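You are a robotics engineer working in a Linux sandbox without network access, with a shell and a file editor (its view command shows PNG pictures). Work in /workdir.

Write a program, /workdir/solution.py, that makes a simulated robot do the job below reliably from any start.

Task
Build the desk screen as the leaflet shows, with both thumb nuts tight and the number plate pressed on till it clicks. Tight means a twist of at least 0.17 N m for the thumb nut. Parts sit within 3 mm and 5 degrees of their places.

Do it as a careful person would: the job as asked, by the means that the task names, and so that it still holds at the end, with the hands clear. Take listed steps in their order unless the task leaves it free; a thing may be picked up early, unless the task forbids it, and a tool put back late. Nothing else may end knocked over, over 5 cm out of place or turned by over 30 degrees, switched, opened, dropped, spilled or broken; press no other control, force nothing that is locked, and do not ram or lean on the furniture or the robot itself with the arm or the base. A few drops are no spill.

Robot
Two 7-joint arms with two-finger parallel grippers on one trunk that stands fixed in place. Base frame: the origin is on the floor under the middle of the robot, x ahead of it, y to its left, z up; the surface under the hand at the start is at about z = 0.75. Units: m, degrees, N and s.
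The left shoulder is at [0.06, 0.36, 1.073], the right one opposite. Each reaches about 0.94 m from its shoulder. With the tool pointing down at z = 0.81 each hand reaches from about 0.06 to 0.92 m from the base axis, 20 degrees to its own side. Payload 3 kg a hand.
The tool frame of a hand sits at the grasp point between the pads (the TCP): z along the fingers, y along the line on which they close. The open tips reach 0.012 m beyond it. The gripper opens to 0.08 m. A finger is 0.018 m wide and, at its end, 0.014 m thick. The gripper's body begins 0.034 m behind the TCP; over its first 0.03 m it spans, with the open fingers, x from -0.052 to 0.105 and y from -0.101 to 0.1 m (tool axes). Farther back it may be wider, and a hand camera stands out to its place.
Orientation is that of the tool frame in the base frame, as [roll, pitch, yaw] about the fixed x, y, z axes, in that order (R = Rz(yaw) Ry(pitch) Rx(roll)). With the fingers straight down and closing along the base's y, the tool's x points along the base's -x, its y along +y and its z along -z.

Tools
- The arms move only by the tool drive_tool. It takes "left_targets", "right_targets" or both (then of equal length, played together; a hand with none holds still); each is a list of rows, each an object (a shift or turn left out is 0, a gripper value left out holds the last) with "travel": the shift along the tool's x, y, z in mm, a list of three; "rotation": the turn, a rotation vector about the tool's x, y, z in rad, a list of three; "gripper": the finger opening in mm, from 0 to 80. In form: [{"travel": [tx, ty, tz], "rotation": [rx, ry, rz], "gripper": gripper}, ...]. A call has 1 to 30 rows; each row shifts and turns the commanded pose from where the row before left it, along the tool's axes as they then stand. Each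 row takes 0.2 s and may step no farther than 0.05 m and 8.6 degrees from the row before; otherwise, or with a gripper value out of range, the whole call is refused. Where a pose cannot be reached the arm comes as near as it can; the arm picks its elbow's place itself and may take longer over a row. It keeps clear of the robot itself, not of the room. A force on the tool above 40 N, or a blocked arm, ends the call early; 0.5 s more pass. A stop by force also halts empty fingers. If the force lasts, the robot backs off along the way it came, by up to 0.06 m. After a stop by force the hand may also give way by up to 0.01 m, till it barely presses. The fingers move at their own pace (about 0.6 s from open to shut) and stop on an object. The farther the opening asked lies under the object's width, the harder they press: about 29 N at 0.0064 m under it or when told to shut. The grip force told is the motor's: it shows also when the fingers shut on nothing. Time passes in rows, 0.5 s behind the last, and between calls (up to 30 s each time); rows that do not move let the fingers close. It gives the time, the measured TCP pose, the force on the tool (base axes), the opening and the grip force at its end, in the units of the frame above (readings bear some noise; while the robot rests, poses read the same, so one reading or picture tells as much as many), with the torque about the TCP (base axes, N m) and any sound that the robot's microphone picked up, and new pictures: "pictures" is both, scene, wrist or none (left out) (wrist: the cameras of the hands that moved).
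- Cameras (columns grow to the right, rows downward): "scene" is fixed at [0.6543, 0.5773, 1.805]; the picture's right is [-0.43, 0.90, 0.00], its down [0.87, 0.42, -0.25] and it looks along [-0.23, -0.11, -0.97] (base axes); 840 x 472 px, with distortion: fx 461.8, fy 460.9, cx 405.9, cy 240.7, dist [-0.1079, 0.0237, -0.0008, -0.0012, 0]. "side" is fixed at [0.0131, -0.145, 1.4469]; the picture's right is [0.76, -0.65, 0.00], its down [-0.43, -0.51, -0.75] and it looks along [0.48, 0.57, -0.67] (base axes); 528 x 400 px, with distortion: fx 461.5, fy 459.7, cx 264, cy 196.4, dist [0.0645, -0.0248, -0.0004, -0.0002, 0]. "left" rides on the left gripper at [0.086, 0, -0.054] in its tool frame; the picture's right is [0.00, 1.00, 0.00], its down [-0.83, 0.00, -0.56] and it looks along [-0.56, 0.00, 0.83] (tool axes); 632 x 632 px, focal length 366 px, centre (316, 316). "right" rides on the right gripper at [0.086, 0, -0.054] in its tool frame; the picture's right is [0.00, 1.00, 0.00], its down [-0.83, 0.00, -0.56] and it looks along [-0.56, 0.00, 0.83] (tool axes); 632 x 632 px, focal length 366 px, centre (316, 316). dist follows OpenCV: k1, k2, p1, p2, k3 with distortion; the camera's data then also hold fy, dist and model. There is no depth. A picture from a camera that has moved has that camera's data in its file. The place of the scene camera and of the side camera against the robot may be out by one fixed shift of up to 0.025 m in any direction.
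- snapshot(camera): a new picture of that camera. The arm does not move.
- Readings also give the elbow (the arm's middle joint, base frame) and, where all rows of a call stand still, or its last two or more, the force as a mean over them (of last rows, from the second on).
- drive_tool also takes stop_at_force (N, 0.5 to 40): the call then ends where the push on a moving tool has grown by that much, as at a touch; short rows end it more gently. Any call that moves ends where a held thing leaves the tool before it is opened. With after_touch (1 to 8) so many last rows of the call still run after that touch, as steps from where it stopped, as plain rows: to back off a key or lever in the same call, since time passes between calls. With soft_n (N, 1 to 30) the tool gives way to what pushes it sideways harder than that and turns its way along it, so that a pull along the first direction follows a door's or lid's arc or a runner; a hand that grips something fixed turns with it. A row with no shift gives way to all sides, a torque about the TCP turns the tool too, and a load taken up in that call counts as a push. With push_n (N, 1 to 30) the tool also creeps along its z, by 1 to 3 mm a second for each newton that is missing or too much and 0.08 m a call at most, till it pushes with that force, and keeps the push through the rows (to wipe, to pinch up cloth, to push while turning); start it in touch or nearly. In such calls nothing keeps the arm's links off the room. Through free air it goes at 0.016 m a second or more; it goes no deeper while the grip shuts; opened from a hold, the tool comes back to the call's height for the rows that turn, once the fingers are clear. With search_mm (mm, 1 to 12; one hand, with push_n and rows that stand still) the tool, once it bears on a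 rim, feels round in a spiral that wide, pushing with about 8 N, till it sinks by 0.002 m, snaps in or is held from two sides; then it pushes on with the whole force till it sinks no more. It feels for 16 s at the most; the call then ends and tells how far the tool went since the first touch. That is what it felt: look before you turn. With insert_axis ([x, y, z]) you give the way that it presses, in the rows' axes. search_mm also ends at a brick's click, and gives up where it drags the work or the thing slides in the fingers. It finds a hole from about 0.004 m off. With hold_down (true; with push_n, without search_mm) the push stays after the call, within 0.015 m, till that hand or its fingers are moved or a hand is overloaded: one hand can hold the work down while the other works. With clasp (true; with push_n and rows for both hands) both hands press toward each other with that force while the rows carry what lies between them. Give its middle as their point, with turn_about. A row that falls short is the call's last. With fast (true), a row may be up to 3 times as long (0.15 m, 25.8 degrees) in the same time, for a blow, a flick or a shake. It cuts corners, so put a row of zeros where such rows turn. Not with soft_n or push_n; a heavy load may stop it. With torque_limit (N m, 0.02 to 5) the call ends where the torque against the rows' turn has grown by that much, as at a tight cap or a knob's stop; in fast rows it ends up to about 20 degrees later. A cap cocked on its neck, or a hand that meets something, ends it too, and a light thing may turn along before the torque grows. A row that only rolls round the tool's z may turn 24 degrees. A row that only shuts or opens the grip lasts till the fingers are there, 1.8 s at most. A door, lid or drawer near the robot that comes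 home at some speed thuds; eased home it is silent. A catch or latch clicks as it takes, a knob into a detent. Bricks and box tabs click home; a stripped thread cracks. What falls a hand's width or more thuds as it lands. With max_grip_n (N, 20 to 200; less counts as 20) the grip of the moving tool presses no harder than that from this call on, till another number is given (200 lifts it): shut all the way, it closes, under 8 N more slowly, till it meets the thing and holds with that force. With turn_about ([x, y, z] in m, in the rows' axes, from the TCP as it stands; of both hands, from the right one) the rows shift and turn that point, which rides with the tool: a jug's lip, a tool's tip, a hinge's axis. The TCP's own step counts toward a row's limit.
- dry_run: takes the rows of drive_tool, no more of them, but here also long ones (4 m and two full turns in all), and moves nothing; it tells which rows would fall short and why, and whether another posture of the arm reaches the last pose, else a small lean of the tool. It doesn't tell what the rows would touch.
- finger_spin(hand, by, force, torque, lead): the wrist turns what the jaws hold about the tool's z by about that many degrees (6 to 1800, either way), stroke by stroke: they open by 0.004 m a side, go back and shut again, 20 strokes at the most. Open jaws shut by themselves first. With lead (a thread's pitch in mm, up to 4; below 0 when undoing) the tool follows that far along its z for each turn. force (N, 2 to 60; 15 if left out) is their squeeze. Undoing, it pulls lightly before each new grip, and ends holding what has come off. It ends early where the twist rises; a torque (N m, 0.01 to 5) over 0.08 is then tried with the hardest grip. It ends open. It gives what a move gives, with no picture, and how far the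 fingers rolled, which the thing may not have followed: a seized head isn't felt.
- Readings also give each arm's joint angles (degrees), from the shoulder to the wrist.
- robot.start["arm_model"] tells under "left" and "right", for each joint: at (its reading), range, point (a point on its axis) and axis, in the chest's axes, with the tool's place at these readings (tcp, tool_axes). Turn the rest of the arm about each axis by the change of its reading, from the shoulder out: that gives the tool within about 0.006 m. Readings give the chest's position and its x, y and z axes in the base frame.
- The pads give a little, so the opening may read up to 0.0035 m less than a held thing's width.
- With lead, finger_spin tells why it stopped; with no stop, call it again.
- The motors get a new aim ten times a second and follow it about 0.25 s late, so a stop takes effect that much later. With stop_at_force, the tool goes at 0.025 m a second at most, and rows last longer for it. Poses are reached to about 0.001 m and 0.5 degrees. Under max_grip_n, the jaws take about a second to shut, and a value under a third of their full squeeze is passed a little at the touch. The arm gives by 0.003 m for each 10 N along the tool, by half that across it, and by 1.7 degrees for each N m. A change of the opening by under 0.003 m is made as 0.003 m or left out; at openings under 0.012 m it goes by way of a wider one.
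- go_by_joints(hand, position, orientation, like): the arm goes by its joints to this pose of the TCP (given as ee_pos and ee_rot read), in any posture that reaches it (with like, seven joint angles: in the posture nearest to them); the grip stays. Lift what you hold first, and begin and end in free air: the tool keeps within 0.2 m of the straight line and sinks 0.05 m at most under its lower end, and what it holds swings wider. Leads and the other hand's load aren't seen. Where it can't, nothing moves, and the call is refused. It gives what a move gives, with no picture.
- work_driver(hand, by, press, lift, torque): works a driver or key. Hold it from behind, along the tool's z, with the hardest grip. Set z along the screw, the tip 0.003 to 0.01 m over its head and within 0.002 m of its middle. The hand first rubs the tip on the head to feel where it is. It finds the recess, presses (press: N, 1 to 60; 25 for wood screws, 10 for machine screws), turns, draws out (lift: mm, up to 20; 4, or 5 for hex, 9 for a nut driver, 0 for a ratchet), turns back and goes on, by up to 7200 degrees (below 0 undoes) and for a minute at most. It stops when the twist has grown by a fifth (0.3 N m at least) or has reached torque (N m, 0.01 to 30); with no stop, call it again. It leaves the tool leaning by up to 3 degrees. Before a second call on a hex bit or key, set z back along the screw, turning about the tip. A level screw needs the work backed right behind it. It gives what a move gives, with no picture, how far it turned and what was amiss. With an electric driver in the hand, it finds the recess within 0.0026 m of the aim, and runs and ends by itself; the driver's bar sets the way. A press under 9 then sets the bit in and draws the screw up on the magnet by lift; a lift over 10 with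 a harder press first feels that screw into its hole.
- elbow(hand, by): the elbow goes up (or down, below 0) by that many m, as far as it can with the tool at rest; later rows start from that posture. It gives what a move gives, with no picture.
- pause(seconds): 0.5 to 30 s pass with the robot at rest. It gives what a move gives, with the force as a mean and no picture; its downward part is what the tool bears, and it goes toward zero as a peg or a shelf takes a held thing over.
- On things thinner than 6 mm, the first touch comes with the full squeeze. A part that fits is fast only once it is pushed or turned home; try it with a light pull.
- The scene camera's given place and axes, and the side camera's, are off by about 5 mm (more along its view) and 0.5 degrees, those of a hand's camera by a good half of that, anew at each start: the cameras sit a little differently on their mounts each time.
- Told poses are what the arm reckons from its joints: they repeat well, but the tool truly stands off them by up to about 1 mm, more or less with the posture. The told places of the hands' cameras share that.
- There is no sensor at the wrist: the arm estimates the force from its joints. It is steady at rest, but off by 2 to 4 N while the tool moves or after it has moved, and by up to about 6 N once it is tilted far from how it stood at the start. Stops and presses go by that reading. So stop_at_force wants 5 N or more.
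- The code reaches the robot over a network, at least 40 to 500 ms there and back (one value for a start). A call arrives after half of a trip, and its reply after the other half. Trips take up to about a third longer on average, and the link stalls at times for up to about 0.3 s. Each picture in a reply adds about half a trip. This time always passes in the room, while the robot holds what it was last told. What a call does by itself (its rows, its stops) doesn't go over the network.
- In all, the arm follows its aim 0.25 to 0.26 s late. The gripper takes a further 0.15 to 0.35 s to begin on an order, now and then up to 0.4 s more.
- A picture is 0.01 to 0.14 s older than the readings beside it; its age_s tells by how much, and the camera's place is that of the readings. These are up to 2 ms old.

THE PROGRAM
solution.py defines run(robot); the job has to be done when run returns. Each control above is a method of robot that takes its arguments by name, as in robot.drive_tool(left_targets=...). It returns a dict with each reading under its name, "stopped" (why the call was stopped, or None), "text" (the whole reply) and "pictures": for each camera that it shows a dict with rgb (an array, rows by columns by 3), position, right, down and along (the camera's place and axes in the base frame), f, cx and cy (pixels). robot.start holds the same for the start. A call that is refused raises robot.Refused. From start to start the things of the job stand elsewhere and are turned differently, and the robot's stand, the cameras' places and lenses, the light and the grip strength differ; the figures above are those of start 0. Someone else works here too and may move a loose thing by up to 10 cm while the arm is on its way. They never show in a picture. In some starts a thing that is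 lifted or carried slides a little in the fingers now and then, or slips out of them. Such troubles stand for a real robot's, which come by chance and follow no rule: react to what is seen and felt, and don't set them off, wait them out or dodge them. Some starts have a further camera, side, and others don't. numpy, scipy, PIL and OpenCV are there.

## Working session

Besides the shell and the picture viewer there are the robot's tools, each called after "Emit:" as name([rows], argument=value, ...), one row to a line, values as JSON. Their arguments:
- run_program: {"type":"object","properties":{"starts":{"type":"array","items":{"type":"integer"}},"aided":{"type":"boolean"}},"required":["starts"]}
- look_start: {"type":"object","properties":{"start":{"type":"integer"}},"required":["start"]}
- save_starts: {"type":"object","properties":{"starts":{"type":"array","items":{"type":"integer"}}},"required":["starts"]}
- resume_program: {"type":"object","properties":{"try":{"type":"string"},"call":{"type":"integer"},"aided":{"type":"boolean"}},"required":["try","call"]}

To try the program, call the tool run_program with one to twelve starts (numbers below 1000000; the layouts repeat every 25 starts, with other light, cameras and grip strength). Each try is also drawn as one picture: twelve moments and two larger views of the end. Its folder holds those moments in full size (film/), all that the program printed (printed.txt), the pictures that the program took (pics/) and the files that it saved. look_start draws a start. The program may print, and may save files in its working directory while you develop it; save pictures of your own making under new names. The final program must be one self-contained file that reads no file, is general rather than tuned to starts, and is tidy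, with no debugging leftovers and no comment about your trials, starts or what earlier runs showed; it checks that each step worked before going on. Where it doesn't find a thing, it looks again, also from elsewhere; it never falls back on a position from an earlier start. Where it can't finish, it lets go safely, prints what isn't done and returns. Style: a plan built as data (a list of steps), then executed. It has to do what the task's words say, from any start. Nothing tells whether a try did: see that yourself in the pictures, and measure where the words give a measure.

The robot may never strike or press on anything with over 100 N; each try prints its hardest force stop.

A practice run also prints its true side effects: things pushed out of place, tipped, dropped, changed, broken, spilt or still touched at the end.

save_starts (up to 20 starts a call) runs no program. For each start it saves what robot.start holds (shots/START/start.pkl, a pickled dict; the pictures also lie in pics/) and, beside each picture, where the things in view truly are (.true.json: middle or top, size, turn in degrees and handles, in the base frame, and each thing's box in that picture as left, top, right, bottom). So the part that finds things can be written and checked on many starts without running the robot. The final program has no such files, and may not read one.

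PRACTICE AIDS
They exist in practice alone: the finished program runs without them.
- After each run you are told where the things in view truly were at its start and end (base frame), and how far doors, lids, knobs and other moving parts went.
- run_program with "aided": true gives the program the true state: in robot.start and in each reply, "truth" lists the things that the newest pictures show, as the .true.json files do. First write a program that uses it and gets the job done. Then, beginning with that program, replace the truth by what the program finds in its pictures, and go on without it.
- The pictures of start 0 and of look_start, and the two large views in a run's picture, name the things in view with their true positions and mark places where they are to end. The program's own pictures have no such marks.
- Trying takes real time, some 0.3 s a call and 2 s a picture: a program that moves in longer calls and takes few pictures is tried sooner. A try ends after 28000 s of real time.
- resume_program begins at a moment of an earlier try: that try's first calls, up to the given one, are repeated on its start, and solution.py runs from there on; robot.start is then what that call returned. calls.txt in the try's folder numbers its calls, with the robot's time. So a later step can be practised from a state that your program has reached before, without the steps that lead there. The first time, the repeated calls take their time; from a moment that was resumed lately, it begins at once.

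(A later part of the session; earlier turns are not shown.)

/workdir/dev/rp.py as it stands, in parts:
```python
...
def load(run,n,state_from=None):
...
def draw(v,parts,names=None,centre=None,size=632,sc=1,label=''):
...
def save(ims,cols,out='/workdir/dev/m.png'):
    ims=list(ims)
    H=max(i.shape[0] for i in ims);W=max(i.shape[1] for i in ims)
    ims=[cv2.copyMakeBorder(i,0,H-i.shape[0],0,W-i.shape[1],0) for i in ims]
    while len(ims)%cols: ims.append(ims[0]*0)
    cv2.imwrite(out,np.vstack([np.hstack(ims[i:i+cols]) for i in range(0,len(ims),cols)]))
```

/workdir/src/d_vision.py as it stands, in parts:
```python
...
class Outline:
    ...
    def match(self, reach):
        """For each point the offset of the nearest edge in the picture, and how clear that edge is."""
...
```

Emit:
run_program(starts=[0,2,3,4,5,6], aided=true)

```text
start 0: the program ran to its end; ended at 461 s after 163 calls; force stops 0; side effects: none; picture: runs/011_start0/film.png
truly, at the start (base frame, m): screen foot middle [0.499, 0.481, 0.769], turned 60.0 degrees; grooved post middle [0.501, 0.201, 0.862], turned -93.0 degrees; grooved post middle [0.581, 0.198, 0.862], turned -3.0 degrees; pin board middle [0.453, 0.842, 0.804], turned 11.0 degrees; joining rail middle [0.473, 0.739, 0.782], turned 11.0 degrees; frosted pane middle [0.464, 0.788, 0.787], turned 11.0 degrees; top rail middle [0.466, 0.103, 0.777], turned -3.0 degrees; thumb nut middle [0.448, 0.151, 0.779], turned -93.0 degrees; thumb nut middle [0.538, 0.146, 0.78], turned -93.0 degrees; number plate middle [0.386, 0.207, 0.792], turned -3.0 degrees; fittings board middle [0.469, 0.158, 0.761], turned -93.0 degrees; light switch rocker middle [0.885, 0.15, 1.193], turned to 7.0 degrees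 (shut -7.0, open 7.0); panel stand middle [0.463, 0.793, 0.761], turned -79.0 degrees
truly, at the end (base frame, m): screen foot middle [0.499, 0.481, 0.769], turned 60.0 degrees; grooved post middle [0.425, 0.35, 0.869], turned 61.0 degrees; grooved post middle [0.573, 0.611, 0.869], turned -119.0 degrees; pin board middle [0.499, 0.48, 0.838], turned 60.0 degrees; joining rail middle [0.499, 0.481, 0.893], turned 60.0 degrees; frosted pane middle [0.499, 0.481, 0.927], turned 60.0 degrees; top rail middle [0.499, 0.48, 0.963], turned 60.0 degrees; thumb nut middle [0.448, 0.151, 0.78], turned -93.0 degrees; thumb nut middle [0.538, 0.146, 0.78], turned -93.0 degrees; number plate middle [0.386, 0.207, 0.792], turned -3.0 degrees; screen leaflet middle [0.754, 0.69, 0.883], turned -91.0 degrees; light switch rocker middle [0.885, 0.15, 1.193], turned to 7.0 degrees (shut -7.0, open 7.0); fittings board middle [0.469, 0.158, 0.761], turned -93.0 degrees; panel stand middle [0.463, 0.793, 0.761], turned -79.0 degrees
truly, parts that move: light switch rocker turns from -7 (shut) to 7 (open) degrees: 7 at the start, 7 to 7 on the way, 7 at the end
il [ 500.  482. 1022.] 60.0 1
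[ 438.3 #148] locate foot  [57] q0.90 moved [-0.39  2.85 -0.26  0.23 -0.07 -0.05] [496.86 481.56 749.99] y60.51 t0.23
orient True [ 2.11 -0.46  0.26]
[ 438.3 #148] locate top rail HELD [57] q0.95 moved [ 1.28 -0.11 -0.22 -0.13  0.47 -0.05] [-1.51 -0.13 14.18] y179.91 t179.84
[ 440.4 #149] truth top rail [499. 480. 996.] 61.0 0
[ 440.4 #149] locate top rail HELD [58] q0.74 moved [ 0.31  0.14 -0.2   0.03 -0.05  0.08] [-1.84  0.02 14.38] y179.83 t179.87
[ 441.3 #150] locate foot  [59] q0.90 moved [-0.49  2.69  0.14  0.27 -0.12 -0.03] [496.95 481.39 750.39] y60.54 t0.29
orient True [ 1.96 -0.07 -0.13]
[ 441.3 #150] locate top rail HELD [59] q0.96 moved [-0.3   0.04 -0.2  -0.17  0.08 -0.16] [-1.52  0.01 14.59] y179.99 t179.70
[ 443.5 #151] truth top rail [498. 480. 987.] 61.0 0
[ 451.3 #155] settle [-0.17 -0.84  0.76 -0.13 -0.86 -0.65]
[ 452.7 #156] truth top rail [499. 479. 978.] 60.0 0
[ 452.7 #156] feel False miss [ 0.21 -0.7   0.47  0.01 -0.23 -0.01] F [ 0.5  1.3 -0.5] T [0.08, 0.09, 0.01] q [-50 -11  35 143   8  47  39]
[ 453.4 #157] locate foot  [60] q0.90 moved [-0.56  2.49  0.34  0.18 -0.14 -0.05] [497.09 481.23 750.59] y60.52 t0.22
orient True [ 2.15 -0.02 -0.33]
[ 453.4 #157] locate top rail HELD [60] q0.95 moved [-0.05 -0.03 -0.18 -0.07 -0.12 -0.06] [-1.5  -0.04 14.76] y-179.95 t179.63
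entered False [-0.4  -0.58 13.39 -0.27 -0.25 -0.07]
[ 455.7 #158] TEXT stopped in row 5 (left hand): the force on the tool changed by as much as was asked; the commanded pose now lies on the row's line, as far along as the tool got ('l', array([498.6, 479.3, 971.8]), array([1.3, 1.4, 1.6]))
[ 455.7 #158] truth top rail [499. 480. 963.] 60.0 0
[ 455.7 #158] feel True miss [-0.19 -0.3   2.97 -0.13 -0.27 -0.01] F [1.3 1.4 1.6] T [-0.04, 0.05, -0.12] q [-50  -9  35 143   8  44  40]
[ 456.4 #159] locate foot  [61] q0.90 moved [-0.66  2.33  0.56  0.16 -0.06 -0.  ] [497.18 481.06 750.8 ] y60.56 t0.17
orient True [ 1.99 -0.11 -0.55]
[ 456.4 #159] locate top rail HELD [61] q0.95 moved [ 0.17  0.06 -0.47 -0.12  0.02 -0.17] [-1.66 -0.02 15.24] y-179.77 t179.52
bottom [-0.15 -0.15 -1.68 -0.38 -0.12 -0.25] [1.2 1.4 2.1]
[ 457.8 #160] grip 36 35.5 0.0 [1.1 1.6 1.3]
[ 460.1 #162] locate foot  [62] q0.91 moved [-0.56  2.48  0.35  0.23 -0.07 -0.02] [497.1  481.22 750.6 ] y60.54 t0.24
[ 460.1 #162] locate top rail  [62] q0.90 moved [-0.54 -0.59  0.77  0.38  0.13  0.14] [499.76 480.01 957.34] y60.32 t0.00
panel off seat [-0.7  -0.73 -0.9  -0.    0.   -0.1 ]

start 2: the program ran to its end; ended at 490 s after 176 calls; force stops 0; side effects: none; picture: runs/011_start2/film.png
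truly, at the start (base frame, m): screen foot middle [0.513, 0.467, 0.769], turned -19.0 degrees; grooved post middle [0.57, 0.147, 0.862], turned -100.0 degrees; grooved post middle [0.649, 0.133, 0.862], turned -10.0 degrees; pin board middle [0.503, 0.8, 0.804], turned 13.0 degrees; joining rail middle [0.526, 0.698, 0.782], turned 13.0 degrees; frosted pane middle [0.515, 0.746, 0.787], turned 13.0 degrees; top rail middle [0.523, 0.053, 0.777], turned -10.0 degrees; thumb nut middle [0.512, 0.103, 0.779], turned -100.0 degrees; thumb nut middle [0.601, 0.087, 0.78], turned -100.0 degrees; number plate middle [0.457, 0.166, 0.792], turned -10.0 degrees; fittings board middle [0.533, 0.107, 0.761], turned -100.0 degrees; light switch rocker middle [0.934, 0.1, 1.193], turned to 7.0 degrees (shut -7.0, open 7.0)
truly, at the end (base frame, m): screen foot middle [0.513, 0.467, 0.769], turned -19.0 degrees; grooved post middle [0.371, 0.515, 0.869], turned -19.0 degrees; grooved post middle [0.656, 0.418, 0.87], turned 161.0 degrees; pin board middle [0.513, 0.466, 0.838], turned -19.0 degrees; joining rail middle [0.514, 0.466, 0.893], turned -19.0 degrees; frosted pane middle [0.514, 0.466, 0.927], turned -19.0 degrees; top rail middle [0.514, 0.467, 0.963], turned -19.0 degrees; thumb nut middle [0.512, 0.103, 0.779], turned -100.0 degrees; thumb nut middle [0.601, 0.087, 0.78], turned -100.0 degrees; number plate middle [0.457, 0.166, 0.792], turned -10.0 degrees; panel stand middle [0.514, 0.751, 0.761], turned -77.0 degrees; screen leaflet middle [0.817, 0.685, 0.883], turned -89.0 degrees; fittings board middle [0.533, 0.107, 0.761], turned -100.0 degrees
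truly, parts that move: light switch rocker turns from -7 (shut) to 7 (open) degrees: 7 at the start, 7 to 7 on the way, 7 at the end
7. 1022.] -19.0 1
[ 471.9 #164] locate foot  [63] q0.68 moved [-0.29  0.13  0.33 -0.08 -0.11  0.05] [512.93 466.66 750.52] y-18.57 t0.14
orient True [ 0.49 -0.62 -0.33]
[ 471.9 #164] locate top rail HELD [63] q0.83 moved [0.23 0.19 0.59 0.18 0.59 0.14] [-0.35  0.22 13.29] y179.63 t179.83
[ 474.2 #165] truth top rail [514. 466. 995.] -19.0 0
[ 474.2 #165] locate top rail HELD [64] q0.73 moved [-0.21 -0.12 -0.67 -0.08 -0.42 -0.1 ] [-0.24  0.08 13.96] y179.73 t179.67
[ 475.2 #166] locate foot  [65] q0.72 moved [-0.49  1.24 -0.45  0.14 -0.04  0.13] [513.1  467.78 749.74] y-18.49 t0.15
orient True [ 0.36 -0.91  0.45]
[ 475.2 #166] locate top rail HELD [65] q0.84 moved [ 0.24  0.07  1.49 -0.07  0.42  0.18] [-0.38  0.13 12.47] y179.55 t179.91
[ 477.5 #167] truth top rail [514. 466. 984.] -19.0 0
[ 479.5 #168] settle [-0.18  0.13  0.62 -0.14  0.26 -0.34]
[ 480.9 #169] truth top rail [514. 467. 975.] -19.0 0
[ 480.9 #169] feel False miss [ 0.46  0.14 -0.06 -0.26  0.19  0.03] F [ 0.1 -1.4 -1.8] T [0.32, 0.01, 0.14] q [ 16  -8 -29 141  -5  47 -29]
[ 481.8 #170] locate foot  [66] q0.73 moved [-0.54  1.06 -0.34  0.15 -0.06  0.11] [512.99 467.62 749.85] y-18.51 t0.16
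orient True [ 0.55 -0.75  0.34]
[ 481.8 #170] locate top rail HELD [66] q0.87 moved [ 0.5   0.19 -0.23 -0.06  0.17  0.24] [-0.84  0.32 12.71] y179.31 t179.73
entered False [ 0.74  0.37 12.8  -0.36  0.26  0.27]
[ 484.0 #171] TEXT stopped in row 5 (left hand): the force on the tool changed by as much as was asked; the commanded pose now lies on the row's line, as far along as the tool got ('l', array([513.5, 466.8, 971.5]), array([ 0.3,  0.4, -1.5]))
[ 484.0 #171] truth top rail [514. 467. 963.] -19.0 0
[ 484.0 #171] feel True miss [ 0.46  0.14  4.84 -0.26  0.19  0.03] F [ 0.3  0.4 -1.5] T [0.15, 0.01, 0.15] q [ 16  -6 -29 141  -4  45 -29]
[ 484.8 #172] locate foot  [67] q0.73 moved [-0.35  0.86 -0.22  0.09 -0.13  0.09] [513.11 467.37 749.97] y-18.53 t0.16
orient True [ 0.58 -0.77  0.22]
[ 484.8 #172] locate top rail HELD [67] q0.76 moved [-0.05  0.12 -0.26  0.26  0.03 -0.  ] [-0.78  0.5  12.96] y179.31 t179.65
bottom [ 0.87  0.61  0.35 -0.1   0.29  0.27] [ 0.   0.4 -1.5]
[ 486.3 #173] grip 36 35.5 0.1 [ 0.4  0.3 -1.8]
[ 488.8 #175] locate foot  [68] q0.74 moved [-0.58  1.   -0.36  0.1  -0.14 -0.03] [512.93 467.58 749.83] y-18.65 t0.17
[ 488.8 #175] locate top rail  [68] q0.81 moved [-0.46  0.33 -0.15  0.1  -0.29 -0.44] [514.14 467.41 958.39] y-18.85 t0.01
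panel off seat [ 0.41  0.93  0.2   0.    0.01 -0.17]

start 3: the program crashed; ended at 346 s after 118 calls; force stops 0; side effects: screen pins is still touched; picture: runs/011_start3/film.png
truly, at the start (base frame, m): screen foot middle [0.452, 0.082, 0.769], turned 107.0 degrees; grooved post middle [0.637, -0.226, 0.862], turned -98.0 degrees; grooved post middle [0.716, -0.237, 0.862], turned -8.0 degrees; pin board middle [0.521, 0.463, 0.804], turned 17.0 degrees; joining rail middle [0.551, 0.362, 0.782], turned 17.0 degrees; frosted pane middle [0.536, 0.41, 0.787], turned 17.0 degrees; top rail middle [0.593, -0.32, 0.777], turned -8.0 degrees; thumb nut middle [0.58, -0.271, 0.779], turned -98.0 degrees; thumb nut middle [0.669, -0.284, 0.78], turned -98.0 degrees; number plate middle [0.523, -0.209, 0.792], turned -8.0 degrees; fittings board middle [0.601, -0.266, 0.761], turned -98.0 degrees; panel stand middle [0.535, 0.415, 0.761], turned -73.0 degrees; screen leaflet middle [0.825, 0.33, 0.883], turned -90.0 degrees
truly, at the end (base frame, m): screen foot middle [0.452, 0.082, 0.769], turned 107.0 degrees; grooved post middle [0.407, 0.226, 0.869], turned -73.0 degrees; grooved post middle [0.496, -0.061, 0.869], turned 107.0 degrees; pin board middle [0.45, 0.081, 1.022], turned -72.0 degrees; joining rail middle [0.551, 0.362, 0.782], turned 17.0 degrees; frosted pane middle [0.536, 0.41, 0.787], turned 17.0 degrees; top rail middle [0.593, -0.32, 0.777], turned -8.0 degrees; thumb nut middle [0.58, -0.271, 0.779], turned -98.0 degrees; thumb nut middle [0.669, -0.284, 0.78], turned -98.0 degrees; number plate middle [0.523, -0.209, 0.792], turned -8.0 degrees
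tool got ('l', array([ 452.8,   80.7, 1042. ]), array([-0.3, -1.4,  1. ]))
[ 330.5 #110] truth pin board [ 453.   81. 1008.] -71.0 0
[ 330.5 #110] feel True miss [ 0.45 -0.42  5.4  -0.26  0.09  0.12] F [-0.3 -1.4  1. ] T [0.37, -0.15, 0.3] q [ 43 -11  -9 137   3  50 -38]
[ 331.4 #111] locate foot  [47] q0.87 moved [0.75 0.8  0.28 0.18 0.   0.02] [452.47  82.43 749.84] y-72.77 t0.18
orient True [-0.4   0.67 -0.28]
[ 331.4 #111] locate pin board HELD [47] q0.88 moved [-0.35  0.35  0.05 -0.08  0.15  0.36] [10.37  1.38 83.38] y-179.28 t174.66
entered True [ -0.06   1.01 170.45  -0.24  -0.17   0.47]
[ 333.9 #112] feel False miss [-0.15  0.18  0.2   0.18  0.02  0.13] F [ 0.  -1.6 -3.9] T [0.08, -0.29, 0.0] q [ 43 -12  -8 136   2  53 -38]
[ 337.4 #114] locate foot  [49] q0.90 moved [ 0.46  0.33  0.51 -0.02  0.03  0.06] [451.94  82.56 750.07] y-72.73 t0.05
orient True [-0.57  0.43 -0.51]
[ 337.4 #114] locate pin board HELD [49] q0.90 moved [ 0.3  -0.25 -0.09  0.03  0.08 -0.33] [10.19  1.19 83.48] y-178.94 t174.58
[ 340.2 #115] settle [-0.34 -0.06  0.21  0.46  0.2  -0.85]
[ 341.8 #116] feel False miss [ 0.14 -0.36  0.97  0.98  0.23 -0.33] F [ 0.1 -1.  -0.3] T [0.55, -0.15, 0.33] q [ 43 -11  -8 137   2  50 -38]
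[ 342.8 #117] locate foot  [50] q0.87 moved [ 0.23  0.58  0.42  0.41 -0.21 -0.17] [452.11  82.86 749.98] y-72.96 t0.46
orient True [ 0.95 -0.21 -0.42]
[ 342.8 #117] locate pin board HELD [50] q0.90 moved [ 1.92  1.01  0.3  -0.04  1.18  0.79] [ 9.97  2.12 83.17] y-179.74 t173.40
entered False [ -0.89   0.02 166.34   0.04   2.09   0.46]
[ 345.4 #118] feel False miss [-0.36 -0.16 -0.23  0.22 -0.02 -0.33] F [-1.2  0.4 -5.8] T [-0.2, -0.35, 0.11] q [ 42 -13  -8 136   2  52 -38]
[ 345.4 #118] TROUBLE Trouble the pin board does not go in
Traceback (most recent call last):
  File "solution.py", line 1251, in run
    drop_panel(cell, cell.parts['pin board'], 38, 170)
    ~~~~~~~~~~^^^^^^^^^^^^^^^^^^^^^^^^^^^^^^^^^^^^^^^^
  File "solution.py", line 1235, in drop_panel
    seat = lower(cell, arm, lambda: min(seats(), key=lambda s: abs(wrap(s.yaw - seat.yaw))), [], entry, np.array([(-145, 0, 0), (145, 0, 0)]), True)
  File "solution.py", line 1205, in lower
    raise Trouble(f'the {part.name} does not go in')
<run_path>.Trouble: the pin board does not go in

start 4: the program crashed; ended at 392 s after 142 calls; force stops 0; side effects: none; picture: runs/011_start4/film.png
truly, at the start (base frame, m): screen foot middle [0.528, 0.347, 0.769], turned 3.0 degrees; grooved post middle [0.576, 0.128, 0.862], turned -111.0 degrees; grooved post middle [0.651, 0.099, 0.862], turned -21.0 degrees; pin board middle [0.534, 0.779, 0.804], turned -2.0 degrees; joining rail middle [0.531, 0.674, 0.782], turned -2.0 degrees; frosted pane middle [0.533, 0.724, 0.787], turned -2.0 degrees; top rail middle [0.512, 0.046, 0.777], turned -21.0 degrees; thumb nut middle [0.51, 0.097, 0.779], turned -111.0 degrees; thumb nut middle [0.594, 0.064, 0.78], turned -111.0 degrees; number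 plate middle [0.469, 0.17, 0.792], turned -21.0 degrees; fittings board middle [0.532, 0.097, 0.761], turned -111.0 degrees; light switch rocker middle [0.935, 0.1, 1.193], turned to 7.0 degrees (shut -7.0, open 7.0); panel stand middle [0.533, 0.729, 0.761], turned -92.0 degrees
truly, at the end (base frame, m): screen foot middle [0.528, 0.347, 0.769], turned 3.0 degrees; grooved post middle [0.378, 0.338, 0.869], turned 3.0 degrees; grooved post middle [0.677, 0.355, 0.869], turned -177.0 degrees; pin board middle [0.527, 0.346, 0.838], turned 3.0 degrees; joining rail middle [0.531, 0.674, 0.782], turned -2.0 degrees; frosted pane middle [0.533, 0.724, 0.787], turned -2.0 degrees; top rail middle [0.512, 0.046, 0.777], turned -21.0 degrees; thumb nut middle [0.51, 0.097, 0.779], turned -111.0 degrees; thumb nut middle [0.594, 0.064, 0.78], turned -111.0 degrees; number plate middle [0.469, 0.17, 0.792], turned -21.0 degrees; fittings board middle [0.532, 0.097, 0.761], turned -111.0 degrees; light switch rocker middle [0.935, 0.1, 1.193], turned to 7.0 degrees (shut -7.0, open 7.0); panel stand middle [0.533, 0.729, 0.761], turned -92.0 degrees
truly, parts that move: light switch rocker turns from -7 (shut) to 7 (open) degrees: 7 at the start, 7 to 7 on the way, 7 at the end
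18 146   2  35   4]
[ 376.4 #135] locate foot  [57] q0.79 moved [ 0.68 -1.75  0.52  0.11 -0.15 -0.06] [527.55 345.11 750.1 ] y3.25 t0.19
orient True [-0.28  2.13 -0.52]
[ 376.4 #135] locate joining rail HELD [57] q0.45 moved [-1.79 -0.17 -4.03 -0.07  0.11  0.14] [ 5.7  -0.91 11.05] y-179.86 t171.76
[ 380.9 #137] settle [ 0.55 -0.17  0.28  0.54  0.05 -0.16]
[ 382.4 #138] feel False miss [ 0.46 -0.19  0.26  0.16  0.1   0.04] F [1.5 1.5 2. ] T [-0.17, 0.06, 0.1] q [-16  -6  18 147   0  31   6]
[ 383.3 #139] locate foot  [58] q0.80 moved [ 0.7  -1.66  0.49  0.17 -0.18 -0.07] [527.57 345.21 750.07] y3.25 t0.25
orient True [-0.2   2.23 -0.49]
[ 383.3 #139] locate joining rail HELD [58] q0.40 moved [ 1.86 -0.25 -2.97  0.    0.57  0.01] [ 4.43 -1.2  14.21] y-179.85 t171.20
entered False [ 2.24 -1.42 62.41  0.17  0.66  0.05]
[ 386.9 #140] TEXT stopped in row 6 (left hand): the force on the tool changed by as much as was asked; the commanded pose now lies on the row's line, as far along as the tool got ('l', array([532. , 346.4, 902. ]), array([1.4, 1.1, 0.6]))
[ 386.9 #140] feel True miss [ 0.26 -0.19 12.66  0.16  0.1   0.04] F [1.4 1.1 0.6] T [-0.05, 0.02, -0.06] q [-16   2  18 148  -6  22  10]
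[ 387.8 #141] locate foot  [59] q0.80 moved [ 1.02 -1.12  0.33  0.2  -0.27 -0.28] [527.86 345.76 749.92] y3.04 t0.33
orient True [-0.2   1.81 -0.34]
[ 387.8 #141] locate joining rail HELD [59] q0.52 moved [ 1.98  0.02  4.51  0.02 -1.86  0.06] [ 1.45 -1.11 10.1 ] y-179.94 t173.04
bottom [ 4.42 -1.2   9.59  0.2  -1.2   0.11] [ 1.6  1.4 -0.7]
[ 392.2 #142] feel False miss [-0.34  0.41 -0.54 -0.32 -0.23  0.07] F [1.3 1.4 0.7] T [-0.13, 0.14, -0.08] q [-15  -9  17 146   2  34   4]
[ 392.2 #142] TROUBLE Trouble the joining rail does not go in
Traceback (most recent call last):
  File "solution.py", line 1252, in run
    drop_panel(cell, cell.parts['joining rail'], 132, 70)
    ~~~~~~~~~~^^^^^^^^^^^^^^^^^^^^^^^^^^^^^^^^^^^^^^^^^^^
  File "solution.py", line 1235, in drop_panel
    seat = lower(cell, arm, lambda: min(seats(), key=lambda s: abs(wrap(s.yaw - seat.yaw))), [], entry, np.array([(-145, 0, 0), (145, 0, 0)]), True)
  File "solution.py", line 1205, in lower
    raise Trouble(f'the {part.name} does not go in')
<run_path>.Trouble: the joining rail does not go in

start 5: the program ran to its end; ended at 430 s after 153 calls; force stops 0; side effects: none; picture: runs/011_start5/film.png
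truly, at the start (base frame, m): screen foot middle [0.563, 0.325, 0.769], turned 174.0 degrees; grooved post middle [0.481, 0.147, 0.862], turned -83.0 degrees; grooved post middle [0.56, 0.156, 0.862], turned 7.0 degrees; pin board middle [0.485, 0.653, 0.804], turned -22.0 degrees; joining rail middle [0.446, 0.555, 0.782], turned -22.0 degrees; frosted pane middle [0.465, 0.602, 0.787], turned -22.0 degrees; top rail middle [0.462, 0.044, 0.777], turned 7.0 degrees; thumb nut middle [0.437, 0.088, 0.779], turned -83.0 degrees; thumb nut middle [0.526, 0.098, 0.78], turned -83.0 degrees; number plate middle [0.366, 0.134, 0.792], turned 7.0 degrees; panel stand middle [0.467, 0.607, 0.761], turned -112.0 degrees; light switch rocker middle [0.885, 0.1, 1.193], turned to 7.0 degrees (shut -7.0, open 7.0); fittings board middle [0.456, 0.098, 0.761], turned -83.0 degrees
truly, at the end (base frame, m): screen foot middle [0.563, 0.325, 0.769], turned 174.0 degrees; grooved post middle [0.413, 0.34, 0.869], turned -6.0 degrees; grooved post middle [0.712, 0.31, 0.869], turned 175.0 degrees; pin board middle [0.563, 0.325, 0.838], turned -6.0 degrees; joining rail middle [0.563, 0.325, 0.893], turned -6.0 degrees; frosted pane middle [0.563, 0.325, 0.927], turned -5.0 degrees; top rail middle [0.563, 0.325, 0.963], turned -5.0 degrees; thumb nut middle [0.437, 0.088, 0.78], turned -83.0 degrees; thumb nut middle [0.526, 0.098, 0.78], turned -83.0 degrees; number plate middle [0.366, 0.134, 0.792], turned 7.0 degrees; fittings board middle [0.456, 0.098, 0.761], turned -83.0 degrees; light switch rocker middle [0.885, 0.1, 1.193], turned to 7.0 degrees (shut -7.0, open 7.0); panel stand middle [0.467, 0.607, 0.761], turned -112.0 degrees; screen leaflet middle [0.775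, 0.68, 0.883], turned -90.0 degrees
truly, parts that move: light switch rocker turns from -7 (shut) to 7 (open) degrees: 7 at the start, 7 to 7 on the way, 7 at the end
 0.09] q [  1  27  33 133 -32  28  67]
[ 397.8 #138] truth top rail [462.  44. 821.] 7.0 0
[ 397.8 #138] locate top rail HELD [56] q0.78 moved [ 1.46  0.02 -0.6   0.02 -0.23 -0.08] [-1.39  0.03 14.51] y-179.92 t179.76
[ 404.3 #139] truth top rail [ 562.  325. 1022.] -5.0 0
[ 413.7 #142] locate foot  [57] q0.70 moved [-1.28  0.43 -0.02  0.21  0.07  0.03] [562.03 326.63 750.14] y-5.44 t0.22
orient True [1.05 0.22 0.02]
[ 413.7 #142] locate top rail HELD [57] q0.88 moved [-1.47  0.18  0.68 -0.07  0.11 -0.06] [ 0.11  0.19 13.84] y-179.86 t179.86
[ 416.1 #143] truth top rail [563. 325. 996.] -5.0 0
[ 416.1 #143] locate top rail HELD [58] q0.68 moved [ 1.51 -0.16 -0.68 -0.04 -0.11  0.08] [-1.42  0.02 14.51] y-179.95 t179.75
[ 416.9 #144] locate foot  [59] q0.71 moved [-1.06  0.35 -0.03  0.19  0.06  0.12] [562.24 326.53 750.13] y-5.35 t0.19
orient True [0.89 0.23 0.03]
[ 416.9 #144] locate top rail HELD [59] q0.88 moved [-1.26  0.01  0.86 -0.06  0.18 -0.07] [-0.12  0.02 13.66] y-179.87 t179.84
[ 419.2 #145] truth top rail [563. 325. 985.] -5.0 0
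[ 419.2 #145] settle [ 0.03  0.29  0.66  0.01  0.07 -0.1 ]
[ 420.6 #146] truth top rail [563. 325. 976.] -5.0 0
[ 420.6 #146] feel False miss [ 0.15  0.46  0.48  0.06  0.14 -0.04] F [ 1.1  1.2 -0.1] T [-0.21, -0.04, 0.05] q [-24  -1  27 133   0  48  -2]
[ 421.4 #147] locate foot  [60] q0.74 moved [-1.1   0.46 -0.08  0.28  0.13  0.23] [562.21 326.64 750.09] y-5.24 t0.30
orient True [0.69 0.44 0.08]
[ 421.4 #147] locate top rail HELD [60] q0.90 moved [-0.36 -0.02 -0.33  0.   -0.06 -0.03] [ 0.22  0.   13.98] y-179.84 t179.81
entered False [-0.27  0.47 13.25  0.05  0.09 -0.07]
[ 423.4 #148] truth top rail [563. 325. 963.] -5.0 0
[ 423.4 #148] feel False miss [-0.25 -0.04  3.98  0.05  0.05 -0.04] F [0.2 2.6 4.6] T [-0.36, 0.12, 0.03] q [-23   0  27 134   0  46  -1]
[ 424.2 #149] locate foot  [61] q0.73 moved [-0.9   0.47 -0.15  0.33  0.24  0.36] [562.41 326.64 750.02] y-5.11 t0.40
orient True [0.14 0.67 0.15]
[ 424.2 #149] locate top rail HELD [61] q0.80 moved [-0.39  0.04  0.29  0.01 -0.14 -0.07] [ 0.58  0.05 13.7 ] y-179.78 t179.71
bottom [-0.96 -0.02 -0.06  0.06 -0.15 -0.24] [0.2 2.6 4.9]
[ 426.2 #150] grip 36 35.5 0.2 [ 1.   2.5 -1.6]
[ 428.6 #152] locate foot  [62] q0.74 moved [-0.96  0.64 -0.36  0.36  0.16  0.35] [562.37 326.81 749.8 ] y-5.12 t0.39
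[ 428.6 #152] locate top rail  [62] q0.82 moved [ 0.33 -0.27  0.17 -0.06  0.14  0.23] [562.41 325.76 958.27] y-5.39 t0.01
panel off seat [-0.63 -0.29  0.11 -0.   -0.01 -0.01]

start 6: the program ran to its end; ended at 453 s after 160 calls; force stops 0; side effects: none; picture: runs/011_start6/film.png
truly, at the start (base frame, m): screen foot middle [0.554, 0.376, 0.769], turned -168.0 degrees; grooved post middle [0.529, 0.179, 0.862], turned -101.0 degrees; grooved post middle [0.607, 0.163, 0.862], turned -11.0 degrees; pin board middle [0.445, 0.729, 0.804], turned -1.0 degrees; joining rail middle [0.443, 0.624, 0.782], turned -1.0 degrees; frosted pane middle [0.444, 0.674, 0.787], turned -1.0 degrees; top rail middle [0.479, 0.087, 0.777], turned -11.0 degrees; thumb nut middle [0.469, 0.137, 0.779], turned -101.0 degrees; thumb nut middle [0.557, 0.119, 0.78], turned -101.0 degrees; number plate middle [0.416, 0.201, 0.792], turned -11.0 degrees; light switch rocker middle [0.885, 0.15, 1.193], turned to 7.0 degrees (shut -7.0, open 7.0); fittings board middle [0.49, 0.141, 0.761], turned -101.0 degrees; panel stand middle [0.444, 0.679, 0.761], turned -91.0 degrees
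truly, at the end (base frame, m): screen foot middle [0.554, 0.376, 0.769], turned -168.0 degrees; grooved post middle [0.407, 0.346, 0.869], turned 11.0 degrees; grooved post middle [0.701, 0.406, 0.87], turned -168.0 degrees; pin board middle [0.554, 0.376, 0.838], turned 12.0 degrees; joining rail middle [0.554, 0.376, 0.893], turned 11.0 degrees; frosted pane middle [0.554, 0.376, 0.927], turned 11.0 degrees; top rail middle [0.554, 0.375, 0.963], turned 11.0 degrees; thumb nut middle [0.469, 0.137, 0.78], turned -101.0 degrees; thumb nut middle [0.557, 0.119, 0.78], turned -101.0 degrees; number plate middle [0.416, 0.201, 0.792], turned -11.0 degrees; light switch rocker middle [0.885, 0.15, 1.193], turned to 7.0 degrees (shut -7.0, open 7.0); fittings board middle [0.49, 0.141, 0.761], turned -101.0 degrees; panel stand middle [0.444, 0.679, 0.761], turned -91.0 degrees; screen leaflet middle [0.772, 0.708, 0.883], turned -89.0 degrees
truly, parts that move: light switch rocker turns from -7 (shut) to 7 (open) degrees: 7 at the start, 7 to 7 on the way, 7 at the end
 rail [ 552.  375. 1023.] 11.0 0
[ 435.0 #148] locate foot  [57] q0.77 moved [-0.97 -0.11 -0.78  0.16  0.09  0.11] [553.25 377.38 749.8 ] y11.76 t0.18
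orient True [0.52 0.81 0.78]
[ 435.0 #148] locate top rail HELD [57] q0.91 moved [-1.49  0.03  1.39 -0.01 -0.12  0.15] [ 1.51  0.05 12.29] y179.92 t179.97
[ 437.4 #149] truth top rail [554. 375. 995.] 11.0 0
[ 437.4 #149] locate top rail HELD [58] q0.73 moved [ 0.33 -0.   -1.15  0.01 -0.4  -0.08] [ 1.08  0.05 13.44] y-179.99 t179.57
[ 438.2 #150] locate foot  [59] q0.79 moved [-0.94 -0.28 -0.65  0.11  0.12  0.2 ] [553.32 377.22 749.93] y11.85 t0.15
orient True [0.38 0.74 0.65]
[ 438.2 #150] locate top rail HELD [59] q0.90 moved [-0.39 -0.13  1.16 -0.02  0.4   0.07] [ 1.57 -0.09 12.27] y179.93 t179.96
[ 440.6 #151] truth top rail [554. 376. 985.] 11.0 0
[ 442.6 #152] settle [-0.26 -0.29  0.12 -0.36  0.21  0.77]
[ 444.0 #153] truth top rail [554. 376. 976.] 11.0 0
[ 444.0 #153] feel False miss [-0.03  0.24 -0.15  0.1  -0.11  0.1 ] F [ 3.1 -1.8 -0.4] T [0.05, 0.67, -0.23] q [-35  -3  33 135   2  47   8]
[ 444.8 #154] locate foot  [60] q0.78 moved [-0.91 -0.13 -0.79  0.11  0.16  0.23] [553.31 377.38 749.79] y11.88 t0.19
orient True [0.24 0.56 0.79]
[ 444.8 #154] locate top rail HELD [60] q0.92 moved [-0.2  -0.05  0.13 -0.   -0.01 -0.02] [ 1.76 -0.14 12.15] y179.96 t179.95
entered False [-0.25  0.22 12.97  0.07 -0.14  0.08]
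[ 446.9 #155] TEXT stopped in row 5 (left hand): the force on the tool changed by as much as was asked; the commanded pose now lies on the row's line, as far along as the tool got ('l', array([555.6, 377.3, 971. ]), array([-0.2, -2.7,  0.3]))
[ 446.9 #155] truth top rail [554. 376. 963.] 11.0 0
[ 446.9 #155] feel True miss [ 0.17  0.54  4.15  0.1  -0.11  0.1 ] F [-0.2 -2.7  0.3] T [0.35, 0.28, 0.0] q [-35  -1  33 136   1  45   9]
[ 447.7 #156] locate foot  [61] q0.77 moved [-1.03 -0.12 -0.88  0.13  0.1   0.16] [553.19 377.36 749.7 ] y11.81 t0.16
orient True [0.56 0.7  0.88]
[ 447.7 #156] locate top rail HELD [61] q0.91 moved [ 0.42 -0.05 -0.04  0.06  0.17  0.03] [ 1.38 -0.18 12.18] y179.92 t179.86
bottom [ 0.51  0.42  0.23  0.13 -0.07  0.11] [ 0.2 -3.1  0.2]
[ 449.2 #157] grip 36 35.4 0.0 [ 1.4 -3.   0.3]
[ 451.6 #159] locate foot  [62] q0.76 moved [-1.04  0.32 -1.15  0.24  0.06  0.07] [553.09 377.79 749.43] y11.72 t0.24
[ 451.6 #159] locate top rail  [62] q0.93 moved [-0.17 -1.07  0.26 -0.13  0.07  0.2 ] [554.36 375.8  959.06] y11.58 t0.00
panel off seat [ 0.34 -0.65  0.48  0.   -0.    0.31]
```

```bash
cd /workdir && cat > dev/lg.sh <<'EOF'
#!/bin/bash
# lg.sh run start from-call to-call [grep -v pattern]
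d=$(ls -d /workdir/runs/$(printf %03d $1)_start$2); f=$d/log.txt; [ -f $f ] || f=$d/printed.txt
awk -v a=$3 -v b=$4 '{if (match($0,/#[0-9]+\]/)) n=substr($0,RSTART+1,RLENGTH-2)+0} n>=a && n<=b' $f | grep -Ev "${5:-xxxx}" | sed -E 's/the force on the tool changed by as much.*got//; s/\[ *[0-9.]+ #/[#/; s/ +/ /g; s/array//g' | cut -c1-${W:-200}
EOF
chmod +x dev/lg.sh; dev/lg.sh 11 3 55 100 'locate foot|orient|TEXT' | head -60
```

```text
[#55] locate outer post [22] q0.82 moved [ 0.92 0.54 -0.75 0.1 -0.67 -0.55] [495.36 -60.69 761.82] y107.08 t0.20
post off seat [-0.15 0.58 0.28 0.2 -0. -0.13]
grasp left 45
[#60] calibrated left [ 3.64 1.23 -2.07 -0.1 -0.12 -0.15]
[#63] locate inner post [26] q0.79 moved [-0.36 -0.81 0.1 -0.12 0.05 -0.35] [405.35 226.73 761.92] y-72.37 t0.34
[#63] locate outer post [27] q0.89 moved [ 1.31 -0.08 -0.09 -0.03 -0.25 -0.12] [495.05 -59.42 761.73] y106.97 t0.32
span 286.0565800501565
[#64] locate pin board [28] q0.23 moved [-0.19 0.51 1.97 0.5 -0.1 -0.01] [519.26 463.48 754.56] y16.68 t0.48
[#65] weigh panel stand 29 q0.78 [533.95 415. 748.76] y16.70 t0.05
[#65] weigh panel stand 29 q0.40 [536.25 407.17 749.36] y-163.56 t0.01
[#65] locate pin board [29] q0.48 moved [0.43 0.32 1.25 0.21 0.02 0.03] [519.9 463.31 754.06] y16.74 t0.26
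[#66] locate pin board [30] q0.47 moved [ 0.36 0.32 0.44 0.25 0.01 -0.03] [520.15 463.72 754.5 ] y16.71 t0.52
[#69] settle [ 0.2 -0.3 -0.3]
[#70] feel False miss [ 0.2 -0.2 -0.6 0.24 -0.16 0.19] F [ 1.6 0.4 -1. ] T [0.0, -0.3, 0.19] q [ 13 14 -23 143 12 24 -4]
[#71] grip 0 12.0 36.5 [ 1.6 -0.3 -1.2]
[#72] truth pin board [520. 463. 829.] 17.0 0
[#72] feel False miss [-0.2 -0.3 -0.5 0.24 -0.16 0.19] F [-1.3 0.4 -4. ] T [-0.17, -0.43, -0.13] q [ 14 10 -25 143 8 28 -1]
[#73] truth pin board [520. 463. 849.] 17.0 1
[#74] truth pin board [ 451. 83. 1047.] -73.0 0
[#78] locate pin board HELD [32] q0.85 moved [-0.89 0.12 -0.38 0.43 0.31 -0.74] [ 1.84 0.78 83.98] y-179.27 t179.47
[#79] truth pin board [ 451. 81. 1021.] -72.0 0
[#80] locate pin board HELD [34] q0.90 moved [ 0.03 0.15 -0.08 0.06 -0.14 -0.01] [ 1.61 1.02 84.05] y-179.26 t179.47
[#81] truth pin board [ 451. 81. 1012.] -72.0 0
[#82] settle [-0.2 -0.23 -0.29 -0.17 -0.22 -0.15]
[#83] truth pin board [ 451. 82. 1004.] -72.0 2
[#83] feel False miss [-0.23 -0.23 1.38 0.67 0.12 0. ] F [-1.4 -1.9 0.5] T [0.46, -0.13, 0.33] q [ 43 -9 -7 134 -1 56 -35]
[#84] locate pin board HELD [35] q0.90 moved [ 1.24 0.86 -0.05 -0.02 1.4 0.34] [ 2.41 1.85 84.07] y-179.61 t178.36
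entered False [ -1.77 0.59 165.99 0.07 2.07 0.34]
[#85] feel False miss [-0.23 0.27 -0.52 -0.06 0.09 0. ] F [-1. -2.4 -4.6] T [0.14, -0.18, 0.12] q [ 43 -10 -7 133 -1 58 -36]
[#87] locate pin board HELD [37] q0.90 moved [-1.73 -0.55 0.27 -0.24 -0.15 -0.5 ] [ 3.92 0.97 83.77] y-179.10 t178.56
[#89] settle [-0.23 -0.05 0.76 -0.49 -0.13 -0.34]
[#90] feel False miss [-0.19 -0.07 0.9 0.44 0.31 -0.06] F [ 0.1 -1. -0.4] T [0.46, 0.04, 0.37] q [ 42 -10 -7 135 0 54 -36]
[#91] locate pin board HELD [38] q0.91 moved [ 1.88 0.83 -0.11 0.03 1.56 0.55] [ 4.32 1.84 83.83] y-179.66 t177.01
entered False [ -1.04 0.34 165.84 -0.13 1.98 0.5 ]
[#92] feel False miss [ 0.01 0.23 0.2 -0.22 0.09 -0.06] F [ 0.5 -0.5 -5. ] T [0.05, -0.34, 0.14] q [ 42 -11 -7 134 0 56 -36]
[#93] truth pin board [ 449. 83. 1022.] -72.0 0
[#94] locate pin board HELD [40] q0.90 moved [-2.11 -0.7 -0.09 -0.07 -0.18 -0.64] [ 6.16 1.08 83.83] y-179.02 t177.19
[#95] settle [ 0.06 -0.12 -0.55 -0.14 -0.18 -0.04]
[#96] feel False miss [-0.08 -0.18 1.01 0.64 0.29 -0.04] F [1.7 0. 1.7] T [0.38, 0.1, 0.17] q [ 45 -10 -9 135 0 53 -36]
[#97] locate pin board HELD [41] q0.91 moved [ 1.1 0.2 -0.17 0.2 1.15 0.18] [ 6.75 1.57 83.93] y-179.21 t176.03
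entered False [ -0.22 0.26 165.71 0.11 1.75 0.14]
[#98] feel False miss [ 0.42 -0.38 -0.29 -0.02 0.07 -0.04] F [ 0.4 0. -4.2] T [0.02, -0.37, -0.01] q [ 45 -11 -9 134 0 55 -36]
[#100] locate pin board HELD [43] q0.89 moved [-1.3 -0.25 0.27 -0.06 -0.03 -0.28] [ 7.98 1.27 83.58] y-178.93 t176.07
```

```bash
cd /workdir && dev/lg.sh 11 4 75 112 'locate foot|orient|TEXT' | head -50
```

```text
[#76] locate pin board [32] q0.88 moved [-0.49 -0.94 1.17 0.33 -0.13 -0.12] [526.07 347.08 787. ] y3.21 t0.46
panel off seat [-1.43 0.46 -0.58 0.46 0.06 -0.09]
grasp left 45
[#80] locate inner post [33] q0.83 moved [-0.58 1.5 -0.66 0.36 0.21 -0.14] [381.39 339.05 761. ] y3.29 t1.05
[#80] locate outer post [34] q0.85 moved [-0.44 0.51 0.03 0.03 0.09 -0.03] [677.22 354.99 761.97] y-176.41 t0.07
span 286.0550577039875
[#81] locate joining rail [35] q0.90 moved [-0.39 -0.53 0.04 0.01 -0.01 -0.03] [530.67 673.52 771.82] y-1.83 t0.01
[#84] settle [ 0.23 0.18 -0.62]
[#85] feel False miss [ 0.43 0.38 -0.62 -0. 0.1 -0.17] F [-0.3 1.8 1. ] T [-0.1, 0.01, 0.13] q [-39 31 5 122 -6 27 -32]
[#86] grip 0 12.6 39.8 [-1. 2.2 3.2]
[#87] feel True miss [ 0.43 0.78 -2.22 -0. 0.1 -0.17] F [-1.1 2.7 1.3] T [-0.29, -0.25, -0.15] q [-39 28 5 123 -5 29 -32]
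[#92] locate joining rail HELD [37] q0.38 moved [-1.08 0.24 2.89 -0.04 0.57 -0.11] [ 1.6 0.24 11.67] y-179.89 t179.43
[#94] locate joining rail HELD [39] q0.43 moved [-1.21 -0.05 -2.31 -0.11 1.47 -0.02] [ 3.2 0.16 13.89] y-179.86 t177.95
[#96] settle [-0.16 0.07 0.43 -0.19 0.56 0.22]
[#97] feel False miss [-0.07 0.21 0.02 0.05 0.04 0.1 ] F [-0.7 2.6 0.2] T [-0.16, -0.16, -0.01] q [-21 -5 22 142 2 40 4]
[#98] locate joining rail HELD [40] q0.41 moved [ 2.2 -0.23 3.43 0.03 -0.46 0.06] [ 0.8 -0.06 10.55] y-179.92 t178.41
entered False [ 2.12 -0. 68.54 0.08 -0.42 0.15]
[#99] feel True miss [ 0.03 -0.49 8.82 0.05 0.14 0.1 ] F [0.8 1.1 1.1] T [-0.01, -0.05, 0.1] q [-20 3 22 144 -3 31 8]
[#100] locate joining rail HELD [41] q0.54 moved [-1.06 -0.03 3.83 -0.04 0.51 -0.03] [ 1.81 -0.08 6.68] y-179.89 t177.90
bottom [ 1.13 -0.75 12.08 0.04 0.1 0.13] [0.9 1.1 1.2]
[#101] feel False miss [-0.67 0.21 -0.68 0.05 0.04 0.1 ] F [-1.2 -0.1 0.2] T [-0.02, -0.18, -0.32] q [-20 -7 21 142 3 43 3]
[#103] locate joining rail HELD [43] q0.44 moved [-0.98 -0.16 -1.89 -0.1 1.86 0.04] [ 3.14 -0.26 8.43] y-179.92 t176.03
[#107] settle [-0.28 -0.54 0.16 -0.33 0.33 -0.16]
[#108] feel False miss [-0.19 -0. -0.51 0.05 0.07 0.27] F [-1.5 2.7 1.8] T [-0.25, -0.2, 0.03] q [-19 -5 21 144 2 36 4]
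[#109] locate joining rail HELD [44] q0.37 moved [ 2.84 -0.24 3.51 0.01 -0.47 0.07] [ 0.03 -0.48 5.12] y-180.00 t176.49
entered False [ 2.58 -0.22 68.01 0.06 -0.4 0.25]
[#110] feel True miss [ 0.11 -0.2 14.59 0.04 0.17 0.17] F [-0.9 2.7 0.8] T [-0.19, -0.23, -0.05] q [-19 3 20 146 -3 28 8]
[#111] locate joining rail HELD [45] q0.39 moved [ 1.05 -0. 0.42 -0.04 0.3 -0.06] [-1.03 -0.49 4.77] y-179.94 t176.20
bottom [ 3.99 -0.44 14.53 0.02 -0.01 0.19] [-0.8 3.2 0.7]
[#112] feel False miss [ 0.51 1. -0.61 0.05 0.07 -0.23] F [0.2 1.2 1.8] T [-0.09, -0.15, -0.08] q [-18 -7 20 143 3 40 2]
```

```bash
cd /workdir && W=700 dev/lg.sh 11 4 86 88; for s in 0 2 3 5 6; do grep -h TEXT runs/011_start$s/printed.txt | grep -v "changed by as much" | cut -c1-400; done; python3 - <<'EOF'
exec(open('/workdir/dev/rp.py').read())
ims=[]
for run,n in (('011_start4',35),('011_start4',36),('011_start4',37),('011_start3',28),('011_start3',30),('011_start3',34)):
    v,P=load('/workdir/runs/'+run,n,n+1)
    ims.append(draw(v,P,None,None,632,1))
save(ims,3)
EOF
```

```text
[#86] grip 0 12.6 39.8 [-1. 2.2 3.2]
[#87] TEXT stopped in row 4 (left hand): the held thing left the tool; the commanded pose is now the measured one ('l', ([531.1, 674.3, 809.6]), ([-1.1, 2.7, 1.3]))
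[#87] feel True miss [ 0.43 0.78 -2.22 -0. 0.1 -0.17] F [-1.1 2.7 1.3] T [-0.29, -0.25, -0.15] q [-39 28 5 123 -5 29 -32]
```

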